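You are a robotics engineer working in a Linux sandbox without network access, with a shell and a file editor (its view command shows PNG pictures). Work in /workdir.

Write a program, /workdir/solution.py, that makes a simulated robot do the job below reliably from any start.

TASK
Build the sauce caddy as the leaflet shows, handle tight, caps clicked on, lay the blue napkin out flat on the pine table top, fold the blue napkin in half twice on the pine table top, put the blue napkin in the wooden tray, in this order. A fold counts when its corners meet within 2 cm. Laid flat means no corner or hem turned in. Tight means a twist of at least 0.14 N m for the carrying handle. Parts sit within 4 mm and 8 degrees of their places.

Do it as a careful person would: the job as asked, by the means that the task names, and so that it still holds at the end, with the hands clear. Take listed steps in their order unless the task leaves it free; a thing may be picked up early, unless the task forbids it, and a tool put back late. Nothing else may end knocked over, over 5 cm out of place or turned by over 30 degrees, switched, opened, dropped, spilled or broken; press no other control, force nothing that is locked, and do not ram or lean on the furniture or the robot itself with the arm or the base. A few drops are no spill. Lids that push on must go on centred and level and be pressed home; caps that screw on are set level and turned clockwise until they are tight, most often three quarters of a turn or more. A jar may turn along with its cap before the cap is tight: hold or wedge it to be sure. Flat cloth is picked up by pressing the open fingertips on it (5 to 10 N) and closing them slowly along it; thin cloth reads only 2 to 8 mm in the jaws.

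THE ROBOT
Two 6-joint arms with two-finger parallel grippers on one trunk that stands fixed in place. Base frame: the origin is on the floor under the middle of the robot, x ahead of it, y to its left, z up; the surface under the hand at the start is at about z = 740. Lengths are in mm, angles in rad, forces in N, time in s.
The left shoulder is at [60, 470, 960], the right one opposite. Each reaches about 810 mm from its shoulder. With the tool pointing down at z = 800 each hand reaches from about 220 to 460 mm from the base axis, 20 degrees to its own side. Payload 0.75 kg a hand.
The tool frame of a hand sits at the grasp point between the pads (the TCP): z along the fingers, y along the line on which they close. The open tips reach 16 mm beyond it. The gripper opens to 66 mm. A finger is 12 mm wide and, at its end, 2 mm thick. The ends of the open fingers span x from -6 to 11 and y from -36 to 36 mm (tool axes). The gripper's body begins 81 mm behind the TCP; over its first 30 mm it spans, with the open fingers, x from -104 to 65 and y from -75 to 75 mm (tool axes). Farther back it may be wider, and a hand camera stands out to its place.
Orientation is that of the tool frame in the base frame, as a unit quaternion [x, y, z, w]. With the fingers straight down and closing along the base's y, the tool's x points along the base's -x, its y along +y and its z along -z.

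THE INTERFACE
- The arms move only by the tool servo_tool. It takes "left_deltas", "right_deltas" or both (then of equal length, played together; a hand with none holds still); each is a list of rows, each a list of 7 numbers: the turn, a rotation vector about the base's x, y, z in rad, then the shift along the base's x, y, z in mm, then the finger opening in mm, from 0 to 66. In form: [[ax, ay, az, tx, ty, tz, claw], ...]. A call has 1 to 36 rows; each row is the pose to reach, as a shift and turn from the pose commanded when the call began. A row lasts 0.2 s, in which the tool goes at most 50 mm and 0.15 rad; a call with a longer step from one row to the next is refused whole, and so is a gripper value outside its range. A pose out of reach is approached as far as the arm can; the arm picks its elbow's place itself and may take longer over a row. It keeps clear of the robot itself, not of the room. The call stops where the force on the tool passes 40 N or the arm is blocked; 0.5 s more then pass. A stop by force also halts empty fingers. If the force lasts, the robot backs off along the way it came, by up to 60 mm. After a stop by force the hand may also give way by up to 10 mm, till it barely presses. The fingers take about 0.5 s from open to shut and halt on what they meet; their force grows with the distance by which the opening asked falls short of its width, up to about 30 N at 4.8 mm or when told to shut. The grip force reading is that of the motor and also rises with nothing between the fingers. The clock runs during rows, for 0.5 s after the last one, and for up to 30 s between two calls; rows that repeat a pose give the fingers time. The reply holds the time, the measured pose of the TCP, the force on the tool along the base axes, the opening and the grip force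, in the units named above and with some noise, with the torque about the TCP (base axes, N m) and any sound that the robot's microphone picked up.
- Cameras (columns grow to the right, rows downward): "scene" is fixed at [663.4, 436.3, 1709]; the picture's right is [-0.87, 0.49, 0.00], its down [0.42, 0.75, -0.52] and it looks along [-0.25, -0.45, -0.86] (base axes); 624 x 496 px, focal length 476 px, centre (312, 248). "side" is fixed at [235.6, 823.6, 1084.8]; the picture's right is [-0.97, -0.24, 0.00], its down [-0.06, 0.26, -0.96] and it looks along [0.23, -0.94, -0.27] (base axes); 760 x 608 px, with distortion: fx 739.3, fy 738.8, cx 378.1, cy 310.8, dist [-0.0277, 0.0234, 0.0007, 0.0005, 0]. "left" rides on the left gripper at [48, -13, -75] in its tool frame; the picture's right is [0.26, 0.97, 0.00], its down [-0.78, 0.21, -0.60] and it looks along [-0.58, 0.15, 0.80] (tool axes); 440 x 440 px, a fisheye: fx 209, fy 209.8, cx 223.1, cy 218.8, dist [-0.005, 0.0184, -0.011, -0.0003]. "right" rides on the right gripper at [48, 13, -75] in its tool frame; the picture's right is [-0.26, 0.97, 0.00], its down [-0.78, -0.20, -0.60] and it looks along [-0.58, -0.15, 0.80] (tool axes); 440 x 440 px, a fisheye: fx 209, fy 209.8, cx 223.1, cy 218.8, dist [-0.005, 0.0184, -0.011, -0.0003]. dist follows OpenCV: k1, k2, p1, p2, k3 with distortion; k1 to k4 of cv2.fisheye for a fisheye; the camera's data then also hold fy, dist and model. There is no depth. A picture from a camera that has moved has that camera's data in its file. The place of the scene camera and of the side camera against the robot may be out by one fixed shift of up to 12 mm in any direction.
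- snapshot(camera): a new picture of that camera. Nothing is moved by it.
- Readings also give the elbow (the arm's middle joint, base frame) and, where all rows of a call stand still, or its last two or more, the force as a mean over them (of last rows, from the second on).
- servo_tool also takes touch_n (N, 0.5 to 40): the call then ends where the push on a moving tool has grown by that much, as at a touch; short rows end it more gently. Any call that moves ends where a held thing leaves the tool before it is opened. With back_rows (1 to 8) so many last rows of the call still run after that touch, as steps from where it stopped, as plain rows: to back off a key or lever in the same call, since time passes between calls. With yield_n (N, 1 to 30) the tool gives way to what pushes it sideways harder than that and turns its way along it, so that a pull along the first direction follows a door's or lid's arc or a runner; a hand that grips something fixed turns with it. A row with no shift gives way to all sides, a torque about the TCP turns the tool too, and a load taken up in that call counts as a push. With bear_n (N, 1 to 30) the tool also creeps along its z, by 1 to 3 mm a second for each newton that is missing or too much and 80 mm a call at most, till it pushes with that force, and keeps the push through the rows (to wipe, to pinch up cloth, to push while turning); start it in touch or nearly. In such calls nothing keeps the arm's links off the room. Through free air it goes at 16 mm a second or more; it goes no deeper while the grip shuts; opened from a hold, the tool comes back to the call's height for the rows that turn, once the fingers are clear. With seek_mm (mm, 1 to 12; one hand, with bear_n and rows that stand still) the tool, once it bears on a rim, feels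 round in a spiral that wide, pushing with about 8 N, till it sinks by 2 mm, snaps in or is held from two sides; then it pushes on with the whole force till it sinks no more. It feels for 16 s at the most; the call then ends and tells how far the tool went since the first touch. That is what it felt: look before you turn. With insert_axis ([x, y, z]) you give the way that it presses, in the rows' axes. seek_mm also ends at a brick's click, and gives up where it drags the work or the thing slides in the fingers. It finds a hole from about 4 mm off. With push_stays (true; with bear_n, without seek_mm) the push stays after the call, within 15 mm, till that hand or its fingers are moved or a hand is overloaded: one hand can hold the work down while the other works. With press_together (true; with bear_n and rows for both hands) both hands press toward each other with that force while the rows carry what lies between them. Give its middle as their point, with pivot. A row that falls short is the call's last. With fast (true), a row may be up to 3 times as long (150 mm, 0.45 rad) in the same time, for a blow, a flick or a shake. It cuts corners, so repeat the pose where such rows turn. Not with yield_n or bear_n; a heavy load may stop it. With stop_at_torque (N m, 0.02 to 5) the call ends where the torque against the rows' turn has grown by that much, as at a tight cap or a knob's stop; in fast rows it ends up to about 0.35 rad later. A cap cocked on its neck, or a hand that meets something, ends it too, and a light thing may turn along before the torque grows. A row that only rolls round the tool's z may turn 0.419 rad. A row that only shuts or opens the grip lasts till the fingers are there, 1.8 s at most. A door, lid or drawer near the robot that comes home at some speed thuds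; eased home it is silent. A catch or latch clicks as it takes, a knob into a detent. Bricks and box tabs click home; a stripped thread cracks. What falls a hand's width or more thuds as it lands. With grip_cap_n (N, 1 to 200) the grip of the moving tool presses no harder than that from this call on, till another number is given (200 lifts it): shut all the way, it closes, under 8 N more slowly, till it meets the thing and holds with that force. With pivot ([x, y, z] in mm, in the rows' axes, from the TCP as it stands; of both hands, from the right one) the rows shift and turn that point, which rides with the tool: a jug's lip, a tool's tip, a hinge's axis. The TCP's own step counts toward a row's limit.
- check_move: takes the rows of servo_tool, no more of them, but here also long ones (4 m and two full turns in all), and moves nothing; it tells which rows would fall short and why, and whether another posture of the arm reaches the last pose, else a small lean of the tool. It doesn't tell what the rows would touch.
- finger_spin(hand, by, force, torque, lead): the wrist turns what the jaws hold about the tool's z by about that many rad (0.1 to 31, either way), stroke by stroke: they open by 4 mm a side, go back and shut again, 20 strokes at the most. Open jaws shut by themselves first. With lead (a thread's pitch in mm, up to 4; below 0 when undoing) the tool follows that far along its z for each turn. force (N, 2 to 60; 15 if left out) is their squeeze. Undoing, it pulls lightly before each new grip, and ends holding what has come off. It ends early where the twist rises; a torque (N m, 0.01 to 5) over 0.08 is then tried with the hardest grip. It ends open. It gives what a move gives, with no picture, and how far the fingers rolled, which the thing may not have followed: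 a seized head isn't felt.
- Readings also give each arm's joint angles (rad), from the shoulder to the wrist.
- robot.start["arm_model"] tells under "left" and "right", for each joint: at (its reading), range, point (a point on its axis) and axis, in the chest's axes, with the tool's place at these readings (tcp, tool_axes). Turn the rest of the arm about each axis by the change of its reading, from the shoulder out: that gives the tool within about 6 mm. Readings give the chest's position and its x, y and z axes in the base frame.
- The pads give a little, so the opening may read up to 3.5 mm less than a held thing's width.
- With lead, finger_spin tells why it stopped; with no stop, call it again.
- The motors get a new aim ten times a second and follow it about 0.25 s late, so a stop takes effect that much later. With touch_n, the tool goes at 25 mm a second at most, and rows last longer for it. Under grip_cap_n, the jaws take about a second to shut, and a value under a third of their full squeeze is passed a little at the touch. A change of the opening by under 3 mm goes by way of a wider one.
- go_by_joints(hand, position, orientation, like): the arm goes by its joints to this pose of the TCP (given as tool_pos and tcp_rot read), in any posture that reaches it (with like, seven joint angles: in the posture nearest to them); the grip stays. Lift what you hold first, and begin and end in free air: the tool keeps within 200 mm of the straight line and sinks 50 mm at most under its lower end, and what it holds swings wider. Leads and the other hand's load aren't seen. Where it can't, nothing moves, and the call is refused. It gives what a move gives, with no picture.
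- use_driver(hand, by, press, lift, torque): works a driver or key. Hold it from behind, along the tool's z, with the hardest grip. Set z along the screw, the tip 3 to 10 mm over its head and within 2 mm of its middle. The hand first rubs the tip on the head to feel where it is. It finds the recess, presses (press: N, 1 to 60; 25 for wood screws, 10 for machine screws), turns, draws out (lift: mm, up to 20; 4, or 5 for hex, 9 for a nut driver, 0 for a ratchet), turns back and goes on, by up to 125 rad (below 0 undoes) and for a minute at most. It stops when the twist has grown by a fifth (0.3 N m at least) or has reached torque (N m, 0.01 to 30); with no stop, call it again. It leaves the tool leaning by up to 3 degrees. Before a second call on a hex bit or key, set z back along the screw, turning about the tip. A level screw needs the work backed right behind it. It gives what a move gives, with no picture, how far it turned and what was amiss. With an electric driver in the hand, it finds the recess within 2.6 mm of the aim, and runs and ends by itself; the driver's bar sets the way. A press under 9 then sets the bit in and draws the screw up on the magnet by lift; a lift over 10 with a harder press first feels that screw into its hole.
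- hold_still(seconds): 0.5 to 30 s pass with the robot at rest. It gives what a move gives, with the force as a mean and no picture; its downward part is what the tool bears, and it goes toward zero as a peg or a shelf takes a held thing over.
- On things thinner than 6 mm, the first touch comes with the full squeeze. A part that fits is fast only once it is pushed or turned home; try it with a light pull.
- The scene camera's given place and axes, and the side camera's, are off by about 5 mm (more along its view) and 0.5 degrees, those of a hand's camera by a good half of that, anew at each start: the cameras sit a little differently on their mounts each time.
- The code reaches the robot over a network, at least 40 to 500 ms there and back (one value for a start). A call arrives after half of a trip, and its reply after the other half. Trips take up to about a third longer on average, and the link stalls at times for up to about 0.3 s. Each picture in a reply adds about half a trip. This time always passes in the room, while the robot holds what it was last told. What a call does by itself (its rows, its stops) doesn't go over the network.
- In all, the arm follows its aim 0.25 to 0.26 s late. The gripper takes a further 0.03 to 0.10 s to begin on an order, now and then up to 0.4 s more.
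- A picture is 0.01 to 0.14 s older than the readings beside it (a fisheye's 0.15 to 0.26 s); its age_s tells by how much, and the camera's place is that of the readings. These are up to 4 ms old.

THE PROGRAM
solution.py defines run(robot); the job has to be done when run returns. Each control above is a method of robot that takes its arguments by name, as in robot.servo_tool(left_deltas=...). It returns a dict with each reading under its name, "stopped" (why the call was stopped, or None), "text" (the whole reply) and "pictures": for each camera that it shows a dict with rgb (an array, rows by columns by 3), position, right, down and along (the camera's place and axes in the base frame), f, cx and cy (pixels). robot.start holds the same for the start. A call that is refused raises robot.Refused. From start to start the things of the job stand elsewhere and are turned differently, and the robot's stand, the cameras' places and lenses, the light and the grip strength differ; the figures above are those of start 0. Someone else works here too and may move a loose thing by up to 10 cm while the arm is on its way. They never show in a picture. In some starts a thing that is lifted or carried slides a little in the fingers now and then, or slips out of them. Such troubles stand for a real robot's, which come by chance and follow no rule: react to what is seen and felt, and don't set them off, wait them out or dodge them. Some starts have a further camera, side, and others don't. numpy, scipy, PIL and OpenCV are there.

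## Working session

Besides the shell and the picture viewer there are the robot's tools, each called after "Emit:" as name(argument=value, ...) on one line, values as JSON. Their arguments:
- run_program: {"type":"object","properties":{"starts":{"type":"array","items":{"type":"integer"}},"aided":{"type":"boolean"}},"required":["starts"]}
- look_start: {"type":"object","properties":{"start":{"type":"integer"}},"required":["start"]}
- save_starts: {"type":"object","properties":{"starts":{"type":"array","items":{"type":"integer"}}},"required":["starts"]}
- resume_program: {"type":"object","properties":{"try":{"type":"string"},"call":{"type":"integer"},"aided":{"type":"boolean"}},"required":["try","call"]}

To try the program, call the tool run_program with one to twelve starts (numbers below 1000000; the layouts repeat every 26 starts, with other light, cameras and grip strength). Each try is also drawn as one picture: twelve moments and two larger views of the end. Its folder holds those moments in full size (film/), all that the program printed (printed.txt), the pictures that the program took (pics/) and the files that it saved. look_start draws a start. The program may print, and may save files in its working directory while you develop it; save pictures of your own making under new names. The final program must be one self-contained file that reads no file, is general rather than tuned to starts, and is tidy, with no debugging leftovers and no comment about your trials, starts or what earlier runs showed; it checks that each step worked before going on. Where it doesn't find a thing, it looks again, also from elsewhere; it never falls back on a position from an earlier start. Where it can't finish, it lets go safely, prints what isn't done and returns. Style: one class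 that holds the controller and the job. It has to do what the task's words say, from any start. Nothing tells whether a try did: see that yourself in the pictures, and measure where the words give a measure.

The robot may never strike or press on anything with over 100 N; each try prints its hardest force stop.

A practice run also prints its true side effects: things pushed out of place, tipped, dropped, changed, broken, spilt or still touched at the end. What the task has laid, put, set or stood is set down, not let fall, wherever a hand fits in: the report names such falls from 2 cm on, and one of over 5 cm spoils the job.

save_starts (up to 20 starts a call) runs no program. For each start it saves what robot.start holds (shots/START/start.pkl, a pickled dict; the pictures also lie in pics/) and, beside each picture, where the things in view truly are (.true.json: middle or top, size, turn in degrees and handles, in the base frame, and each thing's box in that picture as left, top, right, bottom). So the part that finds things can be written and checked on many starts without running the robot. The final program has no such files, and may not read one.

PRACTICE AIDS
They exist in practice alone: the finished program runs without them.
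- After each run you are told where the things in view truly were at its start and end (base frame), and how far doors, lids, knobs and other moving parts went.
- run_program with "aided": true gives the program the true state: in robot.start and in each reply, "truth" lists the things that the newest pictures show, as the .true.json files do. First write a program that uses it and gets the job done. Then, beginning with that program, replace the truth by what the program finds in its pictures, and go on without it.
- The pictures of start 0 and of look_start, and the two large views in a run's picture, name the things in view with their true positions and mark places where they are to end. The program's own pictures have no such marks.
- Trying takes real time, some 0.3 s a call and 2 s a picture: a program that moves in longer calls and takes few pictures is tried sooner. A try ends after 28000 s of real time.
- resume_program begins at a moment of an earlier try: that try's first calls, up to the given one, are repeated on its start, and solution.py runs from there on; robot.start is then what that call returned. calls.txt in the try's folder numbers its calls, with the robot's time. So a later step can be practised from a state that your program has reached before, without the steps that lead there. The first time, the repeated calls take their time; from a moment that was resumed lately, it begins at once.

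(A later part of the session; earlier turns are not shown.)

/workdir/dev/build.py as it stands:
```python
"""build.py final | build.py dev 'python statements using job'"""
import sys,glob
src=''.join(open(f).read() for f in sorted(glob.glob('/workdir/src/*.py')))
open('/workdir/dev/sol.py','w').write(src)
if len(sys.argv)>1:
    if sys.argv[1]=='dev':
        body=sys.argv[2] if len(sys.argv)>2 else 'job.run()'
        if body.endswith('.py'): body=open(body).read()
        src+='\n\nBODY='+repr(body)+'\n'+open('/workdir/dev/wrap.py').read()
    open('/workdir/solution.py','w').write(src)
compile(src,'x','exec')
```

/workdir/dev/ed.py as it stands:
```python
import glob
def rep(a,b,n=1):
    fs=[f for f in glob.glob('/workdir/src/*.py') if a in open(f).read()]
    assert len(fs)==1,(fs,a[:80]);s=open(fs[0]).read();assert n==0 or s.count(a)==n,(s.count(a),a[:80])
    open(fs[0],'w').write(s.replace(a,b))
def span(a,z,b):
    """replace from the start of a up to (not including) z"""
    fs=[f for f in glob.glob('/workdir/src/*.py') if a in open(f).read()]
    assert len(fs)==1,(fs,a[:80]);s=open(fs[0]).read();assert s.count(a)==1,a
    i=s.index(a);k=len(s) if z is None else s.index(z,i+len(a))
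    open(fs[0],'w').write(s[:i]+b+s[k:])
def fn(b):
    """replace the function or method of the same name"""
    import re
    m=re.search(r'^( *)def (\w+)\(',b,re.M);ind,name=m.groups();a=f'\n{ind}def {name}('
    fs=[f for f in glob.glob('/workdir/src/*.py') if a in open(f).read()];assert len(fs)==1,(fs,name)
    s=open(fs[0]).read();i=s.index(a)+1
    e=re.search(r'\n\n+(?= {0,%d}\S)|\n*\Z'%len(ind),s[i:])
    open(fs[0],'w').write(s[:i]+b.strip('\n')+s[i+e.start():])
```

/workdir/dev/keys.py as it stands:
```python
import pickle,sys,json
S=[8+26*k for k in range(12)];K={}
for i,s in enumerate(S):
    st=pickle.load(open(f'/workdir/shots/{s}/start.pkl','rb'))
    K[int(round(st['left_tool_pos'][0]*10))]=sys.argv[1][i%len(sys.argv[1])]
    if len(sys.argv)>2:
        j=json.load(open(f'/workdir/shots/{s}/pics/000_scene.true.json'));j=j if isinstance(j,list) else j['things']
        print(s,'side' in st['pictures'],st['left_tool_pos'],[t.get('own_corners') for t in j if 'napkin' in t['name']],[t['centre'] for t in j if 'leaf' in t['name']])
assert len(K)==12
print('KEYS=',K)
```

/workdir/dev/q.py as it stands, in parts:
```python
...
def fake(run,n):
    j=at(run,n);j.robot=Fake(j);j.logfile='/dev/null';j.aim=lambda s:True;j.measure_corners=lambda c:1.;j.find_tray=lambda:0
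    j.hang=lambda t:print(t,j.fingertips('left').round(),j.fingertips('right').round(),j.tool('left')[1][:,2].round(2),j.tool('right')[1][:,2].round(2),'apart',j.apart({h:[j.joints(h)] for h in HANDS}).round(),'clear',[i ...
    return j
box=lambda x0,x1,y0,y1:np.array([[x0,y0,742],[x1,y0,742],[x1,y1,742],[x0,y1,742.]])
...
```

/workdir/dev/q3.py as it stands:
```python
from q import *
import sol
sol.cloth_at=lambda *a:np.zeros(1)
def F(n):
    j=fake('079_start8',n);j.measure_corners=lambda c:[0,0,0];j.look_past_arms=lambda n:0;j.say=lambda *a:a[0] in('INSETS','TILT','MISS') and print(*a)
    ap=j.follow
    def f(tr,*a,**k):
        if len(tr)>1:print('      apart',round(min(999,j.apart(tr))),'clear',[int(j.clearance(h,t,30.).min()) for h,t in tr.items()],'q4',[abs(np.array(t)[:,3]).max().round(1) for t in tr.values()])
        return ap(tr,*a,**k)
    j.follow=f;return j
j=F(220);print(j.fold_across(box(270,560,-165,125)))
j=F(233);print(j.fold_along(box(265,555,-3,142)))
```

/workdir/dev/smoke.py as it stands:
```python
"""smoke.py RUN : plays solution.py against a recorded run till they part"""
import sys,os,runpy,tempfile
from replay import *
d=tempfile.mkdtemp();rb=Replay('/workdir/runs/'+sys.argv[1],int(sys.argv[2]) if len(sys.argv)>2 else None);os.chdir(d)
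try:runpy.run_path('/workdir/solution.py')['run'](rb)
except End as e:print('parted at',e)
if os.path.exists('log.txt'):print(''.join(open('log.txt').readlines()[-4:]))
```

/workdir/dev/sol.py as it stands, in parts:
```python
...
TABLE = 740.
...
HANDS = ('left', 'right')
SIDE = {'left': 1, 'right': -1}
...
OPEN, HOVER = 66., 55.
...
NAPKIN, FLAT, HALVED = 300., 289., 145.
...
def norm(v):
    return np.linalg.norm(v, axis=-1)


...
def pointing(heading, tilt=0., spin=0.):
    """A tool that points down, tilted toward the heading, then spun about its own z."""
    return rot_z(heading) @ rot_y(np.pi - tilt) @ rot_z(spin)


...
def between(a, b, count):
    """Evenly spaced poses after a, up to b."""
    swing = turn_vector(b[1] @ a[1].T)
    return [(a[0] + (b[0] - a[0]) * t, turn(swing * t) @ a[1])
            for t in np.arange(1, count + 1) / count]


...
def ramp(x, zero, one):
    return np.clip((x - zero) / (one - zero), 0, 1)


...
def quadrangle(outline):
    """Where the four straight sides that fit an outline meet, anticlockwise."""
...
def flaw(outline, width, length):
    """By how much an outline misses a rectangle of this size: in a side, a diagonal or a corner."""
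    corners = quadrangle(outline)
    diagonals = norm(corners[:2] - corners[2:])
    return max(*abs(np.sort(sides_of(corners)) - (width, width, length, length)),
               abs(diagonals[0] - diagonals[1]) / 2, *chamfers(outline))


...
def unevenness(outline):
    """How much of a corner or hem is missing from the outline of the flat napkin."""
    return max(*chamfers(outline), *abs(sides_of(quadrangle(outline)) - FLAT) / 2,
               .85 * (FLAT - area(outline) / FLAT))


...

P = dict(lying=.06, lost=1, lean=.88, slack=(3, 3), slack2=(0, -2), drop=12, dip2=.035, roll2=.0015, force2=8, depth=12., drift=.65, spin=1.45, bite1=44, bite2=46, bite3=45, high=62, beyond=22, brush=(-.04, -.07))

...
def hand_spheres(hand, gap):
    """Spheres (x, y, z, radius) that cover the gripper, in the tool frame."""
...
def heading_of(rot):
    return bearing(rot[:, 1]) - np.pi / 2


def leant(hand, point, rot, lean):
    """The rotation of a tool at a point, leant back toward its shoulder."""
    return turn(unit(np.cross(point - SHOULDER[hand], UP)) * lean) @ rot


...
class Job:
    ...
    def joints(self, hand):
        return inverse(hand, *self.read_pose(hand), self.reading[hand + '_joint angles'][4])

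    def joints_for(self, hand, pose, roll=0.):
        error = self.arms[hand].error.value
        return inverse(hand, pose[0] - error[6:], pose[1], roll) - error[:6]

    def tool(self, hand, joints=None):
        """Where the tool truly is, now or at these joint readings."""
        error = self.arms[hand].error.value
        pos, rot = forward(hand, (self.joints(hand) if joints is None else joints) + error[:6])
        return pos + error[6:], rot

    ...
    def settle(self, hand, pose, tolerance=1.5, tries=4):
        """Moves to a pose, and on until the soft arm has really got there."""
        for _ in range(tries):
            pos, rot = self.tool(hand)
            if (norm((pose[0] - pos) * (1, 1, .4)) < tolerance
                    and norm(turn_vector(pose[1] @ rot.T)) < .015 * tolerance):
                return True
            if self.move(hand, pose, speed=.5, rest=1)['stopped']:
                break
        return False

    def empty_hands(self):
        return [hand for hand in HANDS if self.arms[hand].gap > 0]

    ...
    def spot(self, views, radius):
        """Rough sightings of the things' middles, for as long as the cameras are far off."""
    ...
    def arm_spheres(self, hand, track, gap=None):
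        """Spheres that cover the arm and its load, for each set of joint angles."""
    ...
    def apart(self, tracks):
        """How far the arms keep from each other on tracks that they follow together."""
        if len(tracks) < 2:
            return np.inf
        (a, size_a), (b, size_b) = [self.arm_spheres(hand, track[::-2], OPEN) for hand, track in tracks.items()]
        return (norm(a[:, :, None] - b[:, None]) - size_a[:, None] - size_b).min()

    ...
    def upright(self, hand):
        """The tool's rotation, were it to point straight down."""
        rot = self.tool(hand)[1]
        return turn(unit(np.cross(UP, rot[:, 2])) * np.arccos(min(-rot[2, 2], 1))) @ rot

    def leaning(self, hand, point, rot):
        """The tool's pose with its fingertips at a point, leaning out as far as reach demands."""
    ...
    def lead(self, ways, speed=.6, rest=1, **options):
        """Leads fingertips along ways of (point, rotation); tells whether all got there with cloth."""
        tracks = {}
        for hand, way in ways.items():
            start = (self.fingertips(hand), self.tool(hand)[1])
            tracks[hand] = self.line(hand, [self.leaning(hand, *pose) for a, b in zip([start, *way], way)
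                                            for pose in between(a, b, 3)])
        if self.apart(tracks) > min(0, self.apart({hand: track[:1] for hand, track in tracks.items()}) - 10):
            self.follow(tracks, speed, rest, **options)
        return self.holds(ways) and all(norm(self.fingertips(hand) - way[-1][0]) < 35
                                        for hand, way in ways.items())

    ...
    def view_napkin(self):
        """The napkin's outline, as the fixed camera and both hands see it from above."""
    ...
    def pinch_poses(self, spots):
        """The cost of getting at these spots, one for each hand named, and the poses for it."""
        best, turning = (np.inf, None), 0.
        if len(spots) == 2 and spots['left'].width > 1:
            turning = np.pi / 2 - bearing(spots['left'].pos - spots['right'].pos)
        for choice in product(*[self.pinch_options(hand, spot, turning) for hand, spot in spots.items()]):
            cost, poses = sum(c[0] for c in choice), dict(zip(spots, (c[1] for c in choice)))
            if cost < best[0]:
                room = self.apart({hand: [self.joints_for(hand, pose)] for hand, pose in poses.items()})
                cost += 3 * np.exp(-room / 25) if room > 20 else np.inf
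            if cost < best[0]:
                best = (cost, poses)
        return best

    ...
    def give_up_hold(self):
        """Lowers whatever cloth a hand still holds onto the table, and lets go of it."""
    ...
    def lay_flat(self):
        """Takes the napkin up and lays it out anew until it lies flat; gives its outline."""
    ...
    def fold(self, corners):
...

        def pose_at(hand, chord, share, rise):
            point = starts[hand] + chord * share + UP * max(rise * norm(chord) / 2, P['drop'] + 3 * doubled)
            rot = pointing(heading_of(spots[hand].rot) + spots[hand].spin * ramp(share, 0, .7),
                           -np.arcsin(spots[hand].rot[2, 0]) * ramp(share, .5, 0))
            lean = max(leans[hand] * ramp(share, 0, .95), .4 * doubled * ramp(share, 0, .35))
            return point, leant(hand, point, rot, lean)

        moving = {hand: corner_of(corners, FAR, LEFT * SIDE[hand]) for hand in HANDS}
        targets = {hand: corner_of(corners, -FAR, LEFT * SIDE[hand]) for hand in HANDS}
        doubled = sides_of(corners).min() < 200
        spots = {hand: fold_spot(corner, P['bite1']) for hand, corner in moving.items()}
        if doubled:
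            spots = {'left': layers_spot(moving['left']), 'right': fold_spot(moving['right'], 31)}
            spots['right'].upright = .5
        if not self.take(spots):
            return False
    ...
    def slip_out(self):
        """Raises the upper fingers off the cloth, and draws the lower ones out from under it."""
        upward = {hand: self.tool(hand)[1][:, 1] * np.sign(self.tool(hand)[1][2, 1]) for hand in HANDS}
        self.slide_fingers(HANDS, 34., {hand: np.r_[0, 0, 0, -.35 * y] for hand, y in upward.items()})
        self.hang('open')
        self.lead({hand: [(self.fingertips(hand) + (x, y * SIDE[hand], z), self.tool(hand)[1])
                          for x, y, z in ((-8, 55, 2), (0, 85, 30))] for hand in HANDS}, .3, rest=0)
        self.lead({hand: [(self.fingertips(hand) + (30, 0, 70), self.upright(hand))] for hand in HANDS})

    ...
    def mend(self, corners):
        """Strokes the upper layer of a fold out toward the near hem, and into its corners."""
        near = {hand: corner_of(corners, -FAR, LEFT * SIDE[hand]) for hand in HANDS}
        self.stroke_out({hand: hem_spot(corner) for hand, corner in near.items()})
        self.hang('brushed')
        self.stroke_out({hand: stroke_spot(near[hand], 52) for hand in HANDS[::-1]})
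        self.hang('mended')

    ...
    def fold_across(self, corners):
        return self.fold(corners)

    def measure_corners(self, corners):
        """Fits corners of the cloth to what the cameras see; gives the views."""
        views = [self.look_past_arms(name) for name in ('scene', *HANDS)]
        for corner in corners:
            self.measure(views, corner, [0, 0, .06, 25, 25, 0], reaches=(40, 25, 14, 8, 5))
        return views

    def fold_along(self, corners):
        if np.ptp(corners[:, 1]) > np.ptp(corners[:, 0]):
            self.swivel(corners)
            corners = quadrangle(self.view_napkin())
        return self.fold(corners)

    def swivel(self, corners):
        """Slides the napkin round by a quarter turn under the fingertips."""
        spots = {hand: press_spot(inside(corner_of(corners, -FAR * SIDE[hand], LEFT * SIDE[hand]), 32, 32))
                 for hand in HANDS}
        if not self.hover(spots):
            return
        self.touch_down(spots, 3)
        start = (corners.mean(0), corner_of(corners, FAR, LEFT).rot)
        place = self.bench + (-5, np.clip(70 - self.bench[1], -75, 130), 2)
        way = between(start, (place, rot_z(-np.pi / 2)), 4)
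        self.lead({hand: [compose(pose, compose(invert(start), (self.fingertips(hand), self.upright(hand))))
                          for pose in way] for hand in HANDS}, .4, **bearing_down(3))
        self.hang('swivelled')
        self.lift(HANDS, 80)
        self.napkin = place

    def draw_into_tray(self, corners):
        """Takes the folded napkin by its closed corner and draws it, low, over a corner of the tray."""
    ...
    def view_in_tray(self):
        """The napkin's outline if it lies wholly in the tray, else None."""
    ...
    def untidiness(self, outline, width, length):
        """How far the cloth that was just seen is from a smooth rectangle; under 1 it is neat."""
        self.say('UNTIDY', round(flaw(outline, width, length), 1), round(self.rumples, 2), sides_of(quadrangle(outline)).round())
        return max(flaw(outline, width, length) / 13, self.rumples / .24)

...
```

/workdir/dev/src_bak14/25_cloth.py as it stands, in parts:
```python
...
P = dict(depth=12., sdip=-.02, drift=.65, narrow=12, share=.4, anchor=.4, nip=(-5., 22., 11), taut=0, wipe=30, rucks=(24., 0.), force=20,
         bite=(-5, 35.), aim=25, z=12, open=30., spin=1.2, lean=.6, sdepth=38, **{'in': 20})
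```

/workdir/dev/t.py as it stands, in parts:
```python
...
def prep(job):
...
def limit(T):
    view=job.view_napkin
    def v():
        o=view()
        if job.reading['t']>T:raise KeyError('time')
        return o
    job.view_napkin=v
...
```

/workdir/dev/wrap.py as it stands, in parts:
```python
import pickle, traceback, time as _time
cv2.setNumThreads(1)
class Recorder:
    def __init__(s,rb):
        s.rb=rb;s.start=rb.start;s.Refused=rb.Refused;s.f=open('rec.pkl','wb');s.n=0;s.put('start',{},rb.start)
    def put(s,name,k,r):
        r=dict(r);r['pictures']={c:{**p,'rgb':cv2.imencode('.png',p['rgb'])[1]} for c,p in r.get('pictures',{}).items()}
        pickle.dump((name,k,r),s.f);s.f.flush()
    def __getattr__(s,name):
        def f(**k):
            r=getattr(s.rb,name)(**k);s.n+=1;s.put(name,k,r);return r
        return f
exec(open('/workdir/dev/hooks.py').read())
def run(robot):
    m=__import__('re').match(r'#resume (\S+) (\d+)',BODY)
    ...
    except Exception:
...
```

```bash
cd /workdir/dev; cat > e3.py <<'E'
from ed import *
fn('''
    def line(self, hand, poses, start=None, calm=False):
        """The track that leads straight from pose to pose; if calm, a straight wrist doesn't spin round."""
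        track = [self.joints(hand) if start is None else start]
        for a, b in zip([self.tool(hand, track[0]), *poses], poses):
            for pose in between(a, b, 12):
                q = self.joints_for(hand, pose, 0. if calm else track[-1][3])
                track.append(q + np.array([0, 0, 0, -1, 0, 1]) * q[3] * calm * ramp(abs(q[4]), .16, .07))
        return track
''')
rep("for pose in between(a, b, 3)])","for pose in between(a, b, 3)], calm=True)")
rep("spots[hand].spin * ramp(share, 0, .7)","spots[hand].spin * ramp(share, .05, .8)")
rep(".4 * doubled * ramp(share, 0, .35))",".5 * doubled * ramp(share, 0, .3))")
rep("spin=1.45","spin=1.2")
E
python3 e3.py; python3 build.py; python3 q3.py | sed 's/np.float64//g;s/array//g' | cut -c1-200
```

```text
      apart 111 clear [110, 121] q4 [(0.5), (0.5)]
      apart 111 clear [75, 75] q4 [(0.0), (0.0)]
      apart 91 clear [28, 29] q4 [(0.1), (0.1)]
held [527.  91. 765.] [ 535. -132.  778.] [ 0.17 -0.27 -0.95] [ 0.08  0.17 -0.98] apart 91.0 clear [52, 67] [([ 0.13,  0.84, -0.22]), ([ 0.05,  1.06, -0.24])]
TILT [(-0.3), (-0.15)]
INSETS [([36., 36.]), ([33., 33.])] LEANS [0.88 0.84]
      apart 53 clear [51, 66] q4 [(0.1), (0.1)]
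up [412.  93. 834.] [ 413. -132.  838.] [ 0.32 -0.31 -0.9 ] [ 0.32  0.27 -0.91] apart 54.0 clear [115, 120] [([-0.09,  0.5 , -0.62]), ([-0.14,  0.49, -0.68])]
      apart 54 clear [75, 73] q4 [(0.1), (0.1)]
      apart 133 clear [7, 9] q4 [(0.1), (0.2)]
      apart 176 clear [7, 9] q4 [(0.0), (0.0)]
MISS [([ 4. , -5.3,  3.8]), ([1.7, 1.9, 1.3])] [([-0.  , -0.6 , -1.01]), ([-0.04, -0.63, -1.07])]
down [310.  83. 756.] [ 304. -130.  753.] [ 0.43 -0.65 -0.63] [ 0.44  0.61 -0.66] apart 171.0 clear [15, 10] [([-0.  , -0.6 , -1.01]), ([-0.04, -0.63, -1.07])]
open [319.  82. 763.] [ 312. -128.  761.] [ 0.43 -0.65 -0.63] [ 0.44  0.61 -0.66] apart 168.0 clear [21, 21] [([-0.03, -0.57, -0.99]), ([-0.07, -0.59, -1.05])]
      apart 168 clear [17, 8] q4 [(0.3), (0.4)]
      apart 146 clear [21, 25] q4 [(0.8), (1.1)]
wiped [350. 168. 866.] [ 345. -213.  864.] [ 0. -0. -1.] [ 0.  0. -1.] apart 140.0 clear [100, 105] [([-0.03,  1.09, -1.17]), ([-0.06,  1.02, -1.25])]
      apart 83 clear [99, 104] q4 [(0.0), (0.1)]
      apart 83 clear [65, 75] q4 [(0.0), (0.1)]
pinned [305.  92. 741.] [ 305. -129.  741.] [-0.04  0.04 -1.  ] [-0.14  0.07 -0.99] apart 79.0 clear [30, 30] [([-0.02,  0.92, -1.37]), ([0.15, 0.81, 1.49])]
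      apart 129 clear [22, 29] q4 [(0.0), (0.2)]
off [280. 115. 832.] [ 280. -155.  827.] [-0.02  0.02 -1.  ] [-0.12  0.08 -0.99] apart 127.0 clear [87, 95] [([-0.02,  1.03, -1.34]), ([0.12, 0.93, 1.54])]
True
      apart 38 clear [102, 133] q4 [(0.5), (0.5)]
      apart 38 clear [69, 66] q4 [(0.0), (0.0)]
shut [521. 105. 741.] [533.  24. 741.] [ 0.04 -0.2  -0.98] [ 0.43  0.5  -0.75] apart 11.0 clear [30, 17] [([ 0.13,  1.04, -0.24]), ([ 0.06,  0.32, -0.07])]
      apart 11 clear [28, 16] q4 [(0.1), (0.1)]
lying [523. 105. 789.] [532.  23. 763.] [ 0.05 -0.2  -0.98] [ 0.43  0.5  -0.75] apart 20.0 clear [78, 39] [([ 0.13,  1.12, -0.22]), ([ 0.05,  0.35, -0.06])]
held [523. 105. 789.] [532.  23. 763.] [ 0.05 -0.2  -0.98] [ 0.43  0.5  -0.75] apart 20.0 clear [78, 39] [([ 0.13,  1.12, -0.22]), ([ 0.05,  0.35, -0.06])]
TILT [(-0.15), (-0.64)]
INSETS [([33., 34.]), ([22., 24.])] LEANS [0.84 0.88]
False
```

```bash
cd /workdir/dev; cat > q5.py <<'E'
exec(open('q3.py').read().split('j=F(220)')[0])
j=F(233);ap0=j.apart
def ap(tr):
    n=len(tr.get('left',[]))
    if len(tr)>1 and n>100:print([int(ap0({h:t[i:i+1] for h,t in tr.items()})) for i in range(0,n,6)])
    return ap0(tr)
j.apart=ap
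print(j.fold_along(box(265,555,-3,142)))
E
python3 q5.py | sed 's/np.float64//g;s/array//g' | cut -c1-200 | tail -3
```

```text
INSETS [([33., 34.]), ([22., 24.])] LEANS [0.84 0.88]
[19, 17, 15, 12, 9, 6, 3, 0, -3, -5, -6, -5, -2, -13, -23, -32, -39, -42, -39]
False
```

```bash
cd /workdir/dev; cat > e4.py <<'E'
from ed import *
span("            rot = pointing(heading_of(spots[hand].rot) + spots[hand].spin","        moving = {hand","""            rot = pointing(heading_of(spots[hand].rot) + spots[hand].spin * ramp(share, .3 * doubled, .9))
            lean = np.interp(share, (0, .5 if doubled else .95), (np.arccos(-spots[hand].rot[2, 2]), leans[hand]))
            return point, leant(hand, point, rot, lean)

""")
E
python3 e4.py; python3 build.py; python3 q5.py | sed 's/np.float64//g;s/array//g' | cut -c1-200 | tail -26
```

```text
shut [521. 105. 741.] [533.  24. 741.] [ 0.04 -0.2  -0.98] [ 0.43  0.5  -0.75] apart 11.0 clear [30, 17] [([ 0.13,  1.04, -0.24]), ([ 0.06,  0.32, -0.07])]
      apart 11 clear [28, 16] q4 [(0.1), (0.1)]
lying [523. 105. 789.] [532.  23. 763.] [ 0.05 -0.2  -0.98] [ 0.43  0.5  -0.75] apart 20.0 clear [78, 39] [([ 0.13,  1.12, -0.22]), ([ 0.05,  0.35, -0.06])]
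held [523. 105. 789.] [532.  23. 763.] [ 0.05 -0.2  -0.98] [ 0.43  0.5  -0.75] apart 20.0 clear [78, 39] [([ 0.13,  1.12, -0.22]), ([ 0.05,  0.35, -0.06])]
TILT [(-0.15), (-0.64)]
INSETS [([33., 34.]), ([22., 24.])] LEANS [0.84 0.88]
[19, 17, 15, 13, 10, 7, 5, 8, 11, 13, 15, 17, 20, 24, 29, 33, 34, 37, 42]
[19, 17, 15, 13, 10, 7, 5, 8, 11, 13, 15, 17, 20, 24, 29, 33, 34, 37, 42]
      apart 6 clear [75, 38] q4 [(0.1), (0.1)]
up [404. 110. 831.] [411.  24. 843.] [ 0.51 -0.52 -0.68] [ 0.45  0.63 -0.64] apart 47.0 clear [77, 110] [([ 0.09, -0.15, -0.49]), ([ 1.32, -0.02, -1.62])]
[46, 44, 42, 40, 38, 37, 35, 34, 34, 33, 33, 32, 32, 33, 33, 33, 34, 35, 36]
[46, 44, 42, 40, 38, 37, 35, 34, 34, 33, 33, 32, 32, 33, 33, 33, 34, 35, 36]
      apart 33 clear [61, 68] q4 [(0.1), (1.3)]
[32, 34, 36, 37, 39, 41, 43, 44, 45, 46, 47, 48, 49, 50, 50, 51, 51, 52, 52]
[32, 34, 36, 37, 39, 41, 43, 44, 45, 46, 47, 48, 49, 50, 50, 51, 51, 52, 52]
      apart 33 clear [11, 11] q4 [(0.1), (0.1)]
      apart 53 clear [11, 11] q4 [(0.0), (0.0)]
MISS [([ 3.3, -3.3,  2.5]), ([1.3, 1.1, 4.3])] [([ 0.  , -0.57, -1.01]), ([-0.04, -0.35, -0.89])]
down [301. 105. 757.] [299.  27. 759.] [ 0.42 -0.63 -0.66] [ 0.34  0.7  -0.63] apart 50.0 clear [14, 22] [([ 0.  , -0.57, -1.01]), ([-0.04, -0.35, -0.89])]
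open [310. 103. 765.] [308.  29. 766.] [ 0.42 -0.63 -0.66] [ 0.34  0.7  -0.63] apart 47.0 clear [25, 29] [([-0.03, -0.54, -1.  ]), ([-0.09, -0.32, -0.86])]
      apart 47 clear [20, 22] q4 [(0.3), (0.3)]
      apart 6 clear [24, 42] q4 [(0.9), (0.6)]
wiped [341. 189. 867.] [340. -57. 866.] [-0.    0.01 -1.  ] [-0.   -0.01 -1.  ] apart 3.0 clear [99, 145] [([-0.03,  1.07, -1.19]), ([-0.06,  1.28, -1.01])]
pinned [301. 108. 741.] [ 283. -601. 1042.] [-0.05  0.06 -1.  ] [ 0.02  0.01 -1.  ] apart 580.0 clear [30, 207] [([-0.01,  0.92, -1.38]), ([-0.05,  1.55, -0.23])]
off [276. 132. 832.] [ 283. -601. 1042.] [-0.03  0.04 -1.  ] [ 0.02  0.01 -1.  ] apart 543.0 clear [84, 207] [([-0.01,  1.03, -1.36]), ([-0.05,  1.55, -0.23])]
True
```

```bash
cd /workdir/dev; cat > e5.py <<'E'
from ed import *
rep("""            lean = np.interp(share, (0, .5 if doubled else .95), (np.arccos(-spots[hand].rot[2, 2]), leans[hand]))
""","""            tilt = np.arccos(-spots[hand].rot[2, 2])
            lean = np.interp(share, (0, .27, .5, .8), (tilt, max(tilt, .48), max(tilt, .48), leans[hand]))
""")
rep("+ (30, 0, 70), self.upright(hand))","+ (30, 50 * SIDE[hand], 70), self.upright(hand))")
rep("""            return False
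        self.measure_corners(targets.values())
""","""            return False
        self.say('MISS', [self.joints(hand)[3:].round(2) for hand in HANDS])
        self.measure_corners(targets.values())
""")
E
python3 e5.py; python3 build.py; python3 q3.py | sed 's/np.float64//g;s/array//g' | cut -c1-200 | grep -v "^      apart [1-9][0-9]"
cat > body <<'E'
P.update(dict(A=dict(bite1=44,force2=8,drop=12),B=dict(bite1=33,force2=13,drop=18,slack=(5,4),slack2=(2,-1)))[key])
prep(job);limit(470)
try:c=quadrangle(job.lay_flat());del job.view_napkin
except KeyError:
    del job.view_napkin;o=job.view_napkin();c=quadrangle(o);job.say('TIMEOUT',unevenness(o))
    if unevenness(o)>30:raise
def do(step,c):
    job.say('STEP',step.__name__,key);r=step(c);job.give_up_hold();o=job.view_napkin();c=quadrangle(o);L=FLAT if step==job.fold_across else HALVED
    if r and job.untidiness(o,HALVED,L)>1 and flaw(o,HALVED,L)<40:job.mend(c);o=job.view_napkin();c=quadrangle(o);job.untidiness(o,HALVED,L)
    return r,c
r,c=do(job.fold_across,c)
if not r:r,c=do(job.fold_across,c)
r,c=do(job.fold_along,c)
if r and job.reading['t']<640:
    job.say('STEP draw_into_tray');job.draw_into_tray(c);job.give_up_hold();o=job.view_in_tray()
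    if o is not None:job.untidiness(o,HALVED,HALVED)
E
(python3 keys.py AB; cat x2.py body) > t.py; python3 build.py dev t.py; python3 smoke.py 056_start8 2>&1 | tail -5; grep -n "P\[" ../src/*.py | grep -o "P\['[a-z0-9]*'" | sort -u | tr '\n' ' '
```

```text
held [527.  91. 765.] [ 535. -132.  778.] [ 0.17 -0.27 -0.95] [ 0.08  0.17 -0.98] apart 91.0 clear [52, 67] [([ 0.13,  0.84, -0.22]), ([ 0.05,  1.06, -0.24])]
TILT [(-0.3), (-0.15)]
INSETS [([36., 36.]), ([33., 33.])] LEANS [0.88 0.84]
up [412.  93. 834.] [ 413. -132.  838.] [ 0.33 -0.32 -0.89] [ 0.34  0.29 -0.89] apart 62.0 clear [115, 118] [([-0.09,  0.47, -0.57]), ([-0.15,  0.43, -0.62])]
MISS [([ 0.03, -0.34, -0.98]), ([ 0.01, -0.33, -1.05])]
MISS [([ 3.6, -4.5,  3.3]), ([1.3, 1.6, 1.1])] [([-0.  , -0.6 , -1.01]), ([-0.04, -0.63, -1.07])]
down [310.  84. 755.] [ 304. -130.  753.] [ 0.43 -0.65 -0.63] [ 0.44  0.61 -0.66] apart 172.0 clear [15, 9] [([-0.  , -0.6 , -1.01]), ([-0.04, -0.63, -1.07])]
open [318.  83. 763.] [ 312. -128.  761.] [ 0.42 -0.65 -0.63] [ 0.44  0.61 -0.66] apart 169.0 clear [21, 20] [([-0.03, -0.57, -1.  ]), ([-0.07, -0.59, -1.06])]
wiped [352. 220. 865.] [ 346. -264.  863.] [ 0.  0. -1.] [ 0. -0. -1.] apart 242.0 clear [96, 101] [([-0.03,  1.04, -1.26]), ([-0.06,  0.98, -1.35])]
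pinned [305.  92. 741.] [ 306. -130.  741.] [-0.03  0.04 -1.  ] [-0.14  0.07 -0.99] apart 80.0 clear [30, 30] [([-0.02,  0.92, -1.36]), ([0.15, 0.81, 1.49])]
off [280. 115. 832.] [ 281. -156.  827.] [-0.02  0.02 -1.  ] [-0.12  0.08 -0.99] apart 129.0 clear [87, 96] [([-0.02,  1.03, -1.34]), ([0.12, 0.93, 1.55])]
True
shut [521. 105. 741.] [533.  24. 741.] [ 0.04 -0.2  -0.98] [ 0.43  0.5  -0.75] apart 11.0 clear [30, 17] [([ 0.13,  1.04, -0.24]), ([ 0.06,  0.32, -0.07])]
lying [523. 105. 789.] [532.  23. 763.] [ 0.05 -0.2  -0.98] [ 0.43  0.5  -0.75] apart 20.0 clear [78, 39] [([ 0.13,  1.12, -0.22]), ([ 0.05,  0.35, -0.06])]
held [523. 105. 789.] [532.  23. 763.] [ 0.05 -0.2  -0.98] [ 0.43  0.5  -0.75] apart 20.0 clear [78, 39] [([ 0.13,  1.12, -0.22]), ([ 0.05,  0.35, -0.06])]
TILT [(-0.15), (-0.64)]
INSETS [([33., 34.]), ([22., 24.])] LEANS [0.84 0.88]
False
parted at (30, 'servo_tool')
27 t38 VAR A

P['beyond' P['bite1' P['bite2' P['bite3' P['brush' P['depth' P['dip2' P['drift' P['drop' P['force2' P['high' P['lean' P['lost' P['lying' P['roll2' P['slack2' P['spin' 
```

```bash
cd /workdir/dev; cat > e6.py <<'E'
from ed import *
rep("""            lean = np.interp(share, (0, .27, .5, .8), (tilt, max(tilt, .48), max(tilt, .48), leans[hand]))
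""","""            midway = leans[hand] if doubled and hand == 'left' else max(tilt, .48)
            lean = np.interp(share, (0, .5, .8), (tilt, midway, leans[hand]))
""")
rep("ramp(share, .3 * doubled, .9)","ramp(share, .35 * doubled, .9)")
E
python3 e6.py; python3 build.py; python3 q5.py | sed 's/np.float64//g;s/array//g' | cut -c1-200 | grep -v "^      apart [1-9][0-9]" | uniq; cat > q6.py <<'E'
exec(open('q3.py').read().split('j=F(220)')[0])
for b in ((250,540,-3,132),(280,570,-10,130),(265,555,-60,80),(265,555,20,155)):
    j=F(233);j.hang=lambda t:0;print(j.fold_along(box(*b)))
for b in ((245,535,-215,75),(295,585,-145,145)):
    j=F(220);j.hang=lambda t:0;print(j.fold_across(box(*b)))
E
python3 q6.py | sed 's/np.float64//g;s/array//g' | cut -c1-200 | grep -v "^      apart [1-9][0-9]"
```

```text
shut [521. 105. 741.] [533.  24. 741.] [ 0.04 -0.2  -0.98] [ 0.43  0.5  -0.75] apart 11.0 clear [30, 17] [([ 0.13,  1.04, -0.24]), ([ 0.06,  0.32, -0.07])]
lying [523. 105. 789.] [532.  23. 763.] [ 0.05 -0.2  -0.98] [ 0.43  0.5  -0.75] apart 20.0 clear [78, 39] [([ 0.13,  1.12, -0.22]), ([ 0.05,  0.35, -0.06])]
held [523. 105. 789.] [532.  23. 763.] [ 0.05 -0.2  -0.98] [ 0.43  0.5  -0.75] apart 20.0 clear [78, 39] [([ 0.13,  1.12, -0.22]), ([ 0.05,  0.35, -0.06])]
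TILT [(-0.15), (-0.64)]
INSETS [([33., 34.]), ([22., 24.])] LEANS [0.84 0.88]
[19, 17, 14, 10, 7, 4, 1, 2, 3, 6, 10, 15, 17, 20, 20, 22, 25, 28, 33]
      apart 2 clear [75, 38] q4 [(0.1), (0.1)]
up [404. 110. 831.] [413.  22. 844.] [ 0.51 -0.52 -0.68] [ 0.38  0.52 -0.77] apart 36.0 clear [77, 119] [([ 0.06, -0.15, -0.39]), ([-0.11,  0.31, -0.13])]
[35, 33, 32, 30, 28, 27, 26, 26, 25, 25, 26, 26, 27, 28, 29, 30, 32, 34, 36]
MISS [([ 0.07, -0.31, -0.94]), ([ 0.17, -0.15, -0.95])]
[32, 34, 35, 37, 39, 41, 43, 44, 45, 46, 47, 48, 49, 50, 50, 51, 51, 52, 52]
MISS [([ 3.3, -3.3,  2.5]), ([1.4, 1. , 4.3])] [([ 0.  , -0.57, -1.01]), ([-0.04, -0.35, -0.89])]
down [301. 105. 757.] [299.  27. 759.] [ 0.42 -0.63 -0.66] [ 0.34  0.7  -0.63] apart 50.0 clear [14, 22] [([ 0.  , -0.57, -1.01]), ([-0.04, -0.35, -0.89])]
open [310. 103. 765.] [308.  29. 766.] [ 0.42 -0.63 -0.66] [ 0.34  0.7  -0.63] apart 47.0 clear [25, 29] [([-0.03, -0.54, -1.  ]), ([-0.09, -0.32, -0.86])]
wiped [343. 240. 867.] [ 341. -108.  865.] [-0.    0.01 -1.  ] [-0.   -0.01 -1.  ] apart 104.0 clear [98, 144] [([-0.03,  1.02, -1.28]), ([-0.06,  1.18, -1.06])]
pinned [301. 108. 741.] [ 283. -600. 1044.] [-0.05  0.06 -1.  ] [ 0.02  0.01 -1.  ] apart 580.0 clear [30, 209] [([-0.01,  0.92, -1.38]), ([-0.05,  1.55, -0.23])]
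off [276. 132. 832.] [ 283. -600. 1044.] [-0.03  0.04 -1.  ] [ 0.02  0.01 -1.  ] apart 543.0 clear [84, 209] [([-0.01,  1.03, -1.36]), ([-0.05,  1.55, -0.23])]
True
      apart 2 clear [28, 16] q4 [(0.1), (0.0)]
TILT [(-0.15), (-0.64)]
INSETS [([33., 34.]), ([22., 24.])] LEANS [0.8  0.76]
False
      apart 6 clear [28, 16] q4 [(0.1), (0.1)]
TILT [(-0.15), (-0.64)]
INSETS [([30., 35.]), ([22., 24.])] LEANS [0.88 0.88]
False
      apart 9 clear [26, 16] q4 [(0.1), (0.4)]
TILT [(-0.3), (-0.64)]
INSETS [([31., 36.]), ([21., 24.])] LEANS [0.88 0.88]
False
      apart 4 clear [28, 17] q4 [(0.1), (0.0)]
TILT [(-0.15), (-0.64)]
INSETS [([33., 35.]), ([20., 20.])] LEANS [0.84 0.88]
False
TILT [(-0.3), (-0.0)]
INSETS [([37., 36.]), ([33., 33.])] LEANS [0.84 0.56]
MISS [([ 0.06, -0.22, -0.91]), ([-0.16,  0.08, -0.92])]
MISS [([ 2.3, -3.1,  2.5]), ([2.4, 3. , 6. ])] [([-0.  , -0.45, -0.91]), ([-0.02, -0.24, -1.11])]
True
TILT [(-0.3), (-0.3)]
INSETS [([36., 36.]), ([33., 38.])] LEANS [0.88 0.88]
MISS [([ 0.03, -0.34, -1.05]), ([ 0.01, -0.34, -1.06])]
MISS [([ 4.4, -4.4,  3.5]), ([1.2, 1.2, 1. ])] [([-0.  , -0.61, -1.08]), ([-0.04, -0.61, -1.08])]
True
```

```bash
cd /workdir/dev; cat > q7.py <<'E'
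exec(open('q3.py').read().split('j=F(220)')[0])
j=F(233);ap0=j.apart
def ap(tr):
    n=len(tr.get('left',[]))
    if len(tr)>1 and n>100:
      for g in (OPEN,2.):
        o=[]
        for i in range(0,n,9):
            (a,sa),(b,sb)=[j.arm_spheres(h,t[i:i+1],g) for h,t in tr.items()]
            D=norm(a[0,:,None]-b[0])-sa[:,None]-sb;k=np.unravel_index(D.argmin(),D.shape);o.append('%d(%d,%d)'%(D.min(),*k))
        print(*o)
    return ap0(tr)
j.apart=ap;j.hang=lambda t:0
print(j.fold_along(box(250,540,-3,132)))
print(hand_spheres('left',66)[:21].round())
E
python3 q7.py | tail -26
```

```text
TILT [np.float64(-0.15), np.float64(-0.64)]
INSETS [array([33., 34.]), array([22., 24.])] LEANS [0.8  0.76]
11(35,40) 7(35,40) 4(35,36) 0(35,36) -4(2,2) -4(2,2) -1(2,2) 4(2,2) 7(35,36) 10(2,2) 12(2,2) 15(2,2) 21(2,2)
16(1,2) 10(2,2) 4(2,2) 0(2,2) -4(2,2) -4(2,2) -1(2,2) 4(2,2) 11(2,2) 10(2,2) 12(2,2) 15(2,2) 21(2,2)
False
[[ -12.    0. -112.   34.]
 [ -75.    0. -116.   28.]
 [ -97.    0. -116.   28.]
 [   0.    0. -150.   42.]
 [   0.    0. -200.   45.]
 [  53.  -13.  -84.   17.]
 [  20.    0.  -92.   16.]
 [   0.  -62.  -90.   19.]
 [   0.  -41.  -90.   19.]
 [   0.  -21.  -90.   19.]
 [   0.    0.  -90.   19.]
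 [   0.   21.  -90.   19.]
 [   0.   41.  -90.   19.]
 [   0.   62.  -90.   19.]
 [ -22.  -40.  -90.   19.]
 [ -22.  -27.  -90.   19.]
 [ -22.  -13.  -90.   19.]
 [ -22.    0.  -90.   19.]
 [ -22.   13.  -90.   19.]
 [ -22.   27.  -90.   19.]
 [ -22.   40.  -90.   19.]]
```

```bash
cd /workdir/dev; cat > q8.py <<'E'
from q import *
j=fake('079_start8',233)
S=np.array([0,.035,.07,.17,.27,.38,.5,.6,.7,.8,.9,1]);Z=np.interp(S,(0,.07,.27,.5,.7,.8,.88,.95,1),(.3,.42,.78,.93,.85,.72,.56,.34,.13))*112
def sph(h,y,t0,mid,s0,s1):
    Q=[]
    for s,z in zip(S,Z):
        p=np.array([515+10*(h=='right')-220*s,y,740+z]);hd=-SIDE[h]*(.785+1.2*ramp(s,s0,s1))
        Q.append(j.joints_for(h,j.leaning(h,p,leant(h,p,pointing(hd),np.interp(s,(0,.5,.8),(t0,mid,.84))))))
    return j.arm_spheres(h,Q,10.)
opts=[(m,a,b) for m in (.15,.3,.48,.7,.84) for a,b in ((0,.3),(0,.5),(0,.9),(.3,.9),(.5,.9))]
L={o:sph('left',96,.15,*o) for o in opts};R={o:sph('right',20,.7,*o) for o in opts if o[0]>.4}
res=[]
for ol,(a,sa) in L.items():
    for o,(b,sb) in R.items():
        D=(norm(a[:,:,None]-b[:,None])-sa[:,None]-sb).min((1,2));res.append((np.minimum(D,15).sum(),ol,o,D.round()))
for r in sorted(res,key=lambda r:-r[0])[:14]:print(*r[1:])
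E
python3 q8.py
```

```text
(0.7, 0.3, 0.9) (0.84, 0, 0.3) [ 2.  3.  6. 14. 15. 35. 40. 27. 22. 28. 38. 44.]
(0.7, 0.5, 0.9) (0.84, 0, 0.3) [ 2.  3.  6. 14. 15. 28. 45. 53. 33. 28. 38. 44.]
(0.84, 0.3, 0.9) (0.84, 0, 0.3) [ 2.  2.  5. 16. 20. 41. 42. 31. 25. 28. 38. 44.]
(0.84, 0.5, 0.9) (0.84, 0, 0.3) [ 2.  2.  5. 16. 20. 36. 56. 56. 36. 28. 38. 44.]
(0.3, 0.3, 0.9) (0.84, 0, 0.5) [ 2.  3.  5. 17. 16. 18. 29. 26. 13. 28. 38. 44.]
(0.48, 0.3, 0.9) (0.84, 0, 0.5) [ 2.  3.  4. 14. 18. 25. 41. 24. 16. 28. 38. 44.]
(0.48, 0.5, 0.9) (0.84, 0, 0.5) [ 2.  3.  4. 14. 18. 21. 30. 50. 30. 28. 38. 44.]
(0.3, 0.5, 0.9) (0.84, 0, 0.5) [ 2.  3.  5. 17. 16. 12. 21. 43. 28. 28. 38. 44.]
(0.7, 0.3, 0.9) (0.84, 0, 0.5) [ 2.  2.  4. 11. 25. 34. 40. 27. 22. 28. 38. 44.]
(0.7, 0.5, 0.9) (0.84, 0, 0.5) [ 2.  2.  4. 11. 25. 32. 45. 53. 33. 28. 38. 44.]
(0.48, 0.3, 0.9) (0.84, 0, 0.3) [ 2.  3.  7. 12.  9. 24. 41. 24. 16. 28. 38. 44.]
(0.48, 0.5, 0.9) (0.84, 0, 0.3) [ 2.  3.  7. 12.  9. 19. 30. 50. 30. 28. 38. 44.]
(0.84, 0.3, 0.9) (0.84, 0, 0.5) [ 2.  2.  3. 11. 25. 33. 42. 31. 25. 28. 38. 44.]
(0.84, 0.5, 0.9) (0.84, 0, 0.5) [ 2.  2.  3. 11. 25. 39. 56. 56. 36. 28. 38. 44.]
```

```bash
cd /workdir/dev; cat > e7.py <<'E'
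from ed import *
span("            rot = pointing(heading_of(spots[hand].rot) + spots[hand].spin","        moving = {hand","""            spot, waits = spots[hand], doubled and hand == 'left'
            rot = pointing(heading_of(spot.rot) + spot.spin * ramp(share - .4 * waits, 0, .4))
            lean = np.interp(share, (0, .5, .8), (np.arccos(-spot.rot[2, 2]), .78 if doubled else .48, leans[hand]))
            return point, leant(hand, point, rot, lean)

""")
rep("""                room = self.apart({hand: [self.joints_for(hand, pose)] for hand, pose in poses.items()})
                cost += 3 * np.exp(-room / 25) if room > 20 else np.inf
""","""                room = self.apart({hand: [self.joints_for(hand, (pos + spots[hand].anchor * spots[hand].width / 2, rot))]
                                   for hand, (pos, rot) in poses.items()})
                cost += 2 * np.exp(-room / 25) if room > 10 else np.inf
""")
rep("bite2=46","bite2=44")
E
python3 e7.py; python3 build.py; sed -i 's/for b in ((250,540,-3,132),/for b in ((265,555,-3,142),(250,540,-3,132),/' q6.py; python3 q6.py | sed 's/np.float64//g;s/array//g' | cut -c1-200 | grep -v "^      apart [2-9][0-9]\|apart [0-9][0-9][0-9]"
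```

```text
      apart 12 clear [29, 16] q4 [(0.1), (0.1)]
TILT [(-0.15), (-0.64)]
INSETS [([32., 33.]), ([22., 24.])] LEANS [0.84 0.88]
      apart 9 clear [76, 38] q4 [(0.1), (0.1)]
MISS [([ 0.1 , -0.32, -1.19]), ([-0.05, -0.14, -0.95])]
MISS [([ 3. , -3. ,  2.3]), ([0.8, 1.1, 3.8])] [([-0.  , -0.58, -1.01]), ([-0.04, -0.35, -0.89])]
True
      apart 14 clear [29, 16] q4 [(0.1), (0.6)]
TILT [(-0.0), (-0.65)]
INSETS [([31., 32.]), ([22., 25.])] LEANS [0.76 0.56]
      apart 4 clear [76, 37] q4 [(0.1), (0.6)]
False
      apart 16 clear [21, 16] q4 [(0.4), (0.1)]
TILT [(-0.48), (-0.64)]
INSETS [([32., 33.]), ([22., 24.])] LEANS [0.88 0.88]
      apart 1 clear [66, 38] q4 [(0.3), (0.1)]
MISS [([ 0.09, -0.36, -1.19]), ([-0.05, -0.13, -0.98])]
MISS [([ 1.9, -2.3,  1.7]), ([1. , 1.2, 4.3])] [([-0.01, -0.6 , -1.02]), ([-0.04, -0.35, -0.93])]
True
      apart 17 clear [21, 16] q4 [(0.3), (0.4)]
TILT [(-0.48), (-0.64)]
INSETS [([32., 33.]), ([21., 24.])] LEANS [0.88 0.88]
      apart 5 clear [67, 38] q4 [(0.2), (0.4)]
MISS [([ 0.11, -0.3 , -1.13]), ([-0.04, -0.24, -1.01])]
MISS [([ 1.8, -1.5,  1.5]), ([0.7, 0.5, 1.5])] [([-0.  , -0.51, -0.94]), ([-0.04, -0.48, -0.94])]
True
      apart 15 clear [29, 16] q4 [(0.1), (0.5)]
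TILT [(-0.0), (-0.65)]
INSETS [([31., 32.]), ([22., 24.])] LEANS [0.8  0.68]
      apart 4 clear [75, 37] q4 [(0.1), (0.4)]
      apart 10 clear [60, 86] q4 [(0.1), (0.4)]
MISS [([ 0.11, -0.27, -1.22]), ([-0.06,  0.25, -1.17])]
      apart 11 clear [12, 13] q4 [(0.1), (0.1)]
MISS [([ 1.8, -1. ,  1. ]), ([-0.5,  3. ,  7.6])] [([ 0.  , -0.53, -1.03]), ([-0.01,  0.04, -1.17])]
      apart 16 clear [11, 24] q4 [(0.4), (0.2)]
True
TILT [(-0.3), (-0.0)]
INSETS [([37., 36.]), ([33., 33.])] LEANS [0.84 0.56]
MISS [([-0.01, -0.22, -0.98]), ([ 0.01,  0.08, -1.23])]
MISS [([ 1.7, -2.9,  2.2]), ([2.2, 2.9, 5.5])] [([-0.01, -0.45, -0.91]), ([-0.02, -0.24, -1.11])]
True
TILT [(-0.3), (-0.3)]
INSETS [([36., 36.]), ([33., 38.])] LEANS [0.88 0.88]
MISS [([-0.01, -0.34, -1.15]), ([-0.04, -0.34, -1.14])]
MISS [([ 3.2, -3.7,  2.8]), ([0.8, 0.8, 0.6])] [([-0.  , -0.61, -1.07]), ([-0.04, -0.61, -1.08])]
True
```

```bash
cd /workdir/dev; cat > e8.py <<'E'
from ed import *
rep("""                room = self.apart({hand: [self.joints_for(hand, (pos + spots[hand].anchor * spots[hand].width / 2, rot))]
                                   for hand, (pos, rot) in poses.items()})
                cost += 2 * np.exp(-room / 25) if room > 10 else np.inf
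""","""                room = self.apart({hand: [self.joints_for(hand, pose)] for hand, pose in poses.items()})
                cost += 3 * np.exp(-room / 25) if room > 20 else np.inf
""")
rep("> min(0, self.apart({hand: track[:1]","> min(-8, self.apart({hand: track[:1]")
rep("place = self.bench + (-5, np.clip(70 - self.bench[1], -75, 130), 2)","place = np.array([412, self.bench[1] + np.clip(70 - self.bench[1], -75, 130), TABLE + 2])")
E
python3 e8.py; python3 build.py; python3 q6.py | sed 's/np.float64//g;s/array//g' | cut -c1-200 | grep -v "^      apart [2-9][0-9]\|apart [0-9][0-9][0-9]\|MISS";  python3 build.py dev t.py
```

```text
      apart 12 clear [29, 16] q4 [(0.1), (0.1)]
TILT [(-0.15), (-0.64)]
INSETS [([32., 33.]), ([22., 24.])] LEANS [0.84 0.88]
      apart 9 clear [76, 38] q4 [(0.1), (0.1)]
True
      apart 4 clear [29, 16] q4 [(0.1), (0.0)]
TILT [(-0.15), (-0.64)]
INSETS [([31., 32.]), ([22., 24.])] LEANS [0.76 0.76]
      apart 3 clear [76, 38] q4 [(0.1), (0.1)]
      apart 7 clear [53, 60] q4 [(0.1), (0.5)]
      apart 13 clear [10, 17] q4 [(0.2), (0.1)]
      apart 19 clear [14, 19] q4 [(0.4), (0.4)]
True
      apart 7 clear [28, 16] q4 [(0.1), (0.1)]
TILT [(-0.15), (-0.64)]
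INSETS [([29., 34.]), ([22., 24.])] LEANS [0.88 0.88]
      apart 5 clear [76, 38] q4 [(0.1), (0.1)]
True
      apart 10 clear [26, 16] q4 [(0.1), (0.4)]
TILT [(-0.3), (-0.64)]
INSETS [([29., 34.]), ([21., 24.])] LEANS [0.88 0.88]
      apart 4 clear [74, 38] q4 [(0.1), (0.4)]
True
      apart 6 clear [28, 17] q4 [(0.1), (0.0)]
TILT [(-0.15), (-0.64)]
INSETS [([32., 33.]), ([20., 20.])] LEANS [0.84 0.88]
      apart 1 clear [69, 53] q4 [(0.1), (0.1)]
      apart 18 clear [59, 74] q4 [(0.1), (0.4)]
True
TILT [(-0.3), (-0.0)]
INSETS [([37., 36.]), ([33., 33.])] LEANS [0.84 0.56]
True
TILT [(-0.3), (-0.3)]
INSETS [([36., 36.]), ([33., 38.])] LEANS [0.88 0.88]
True
```

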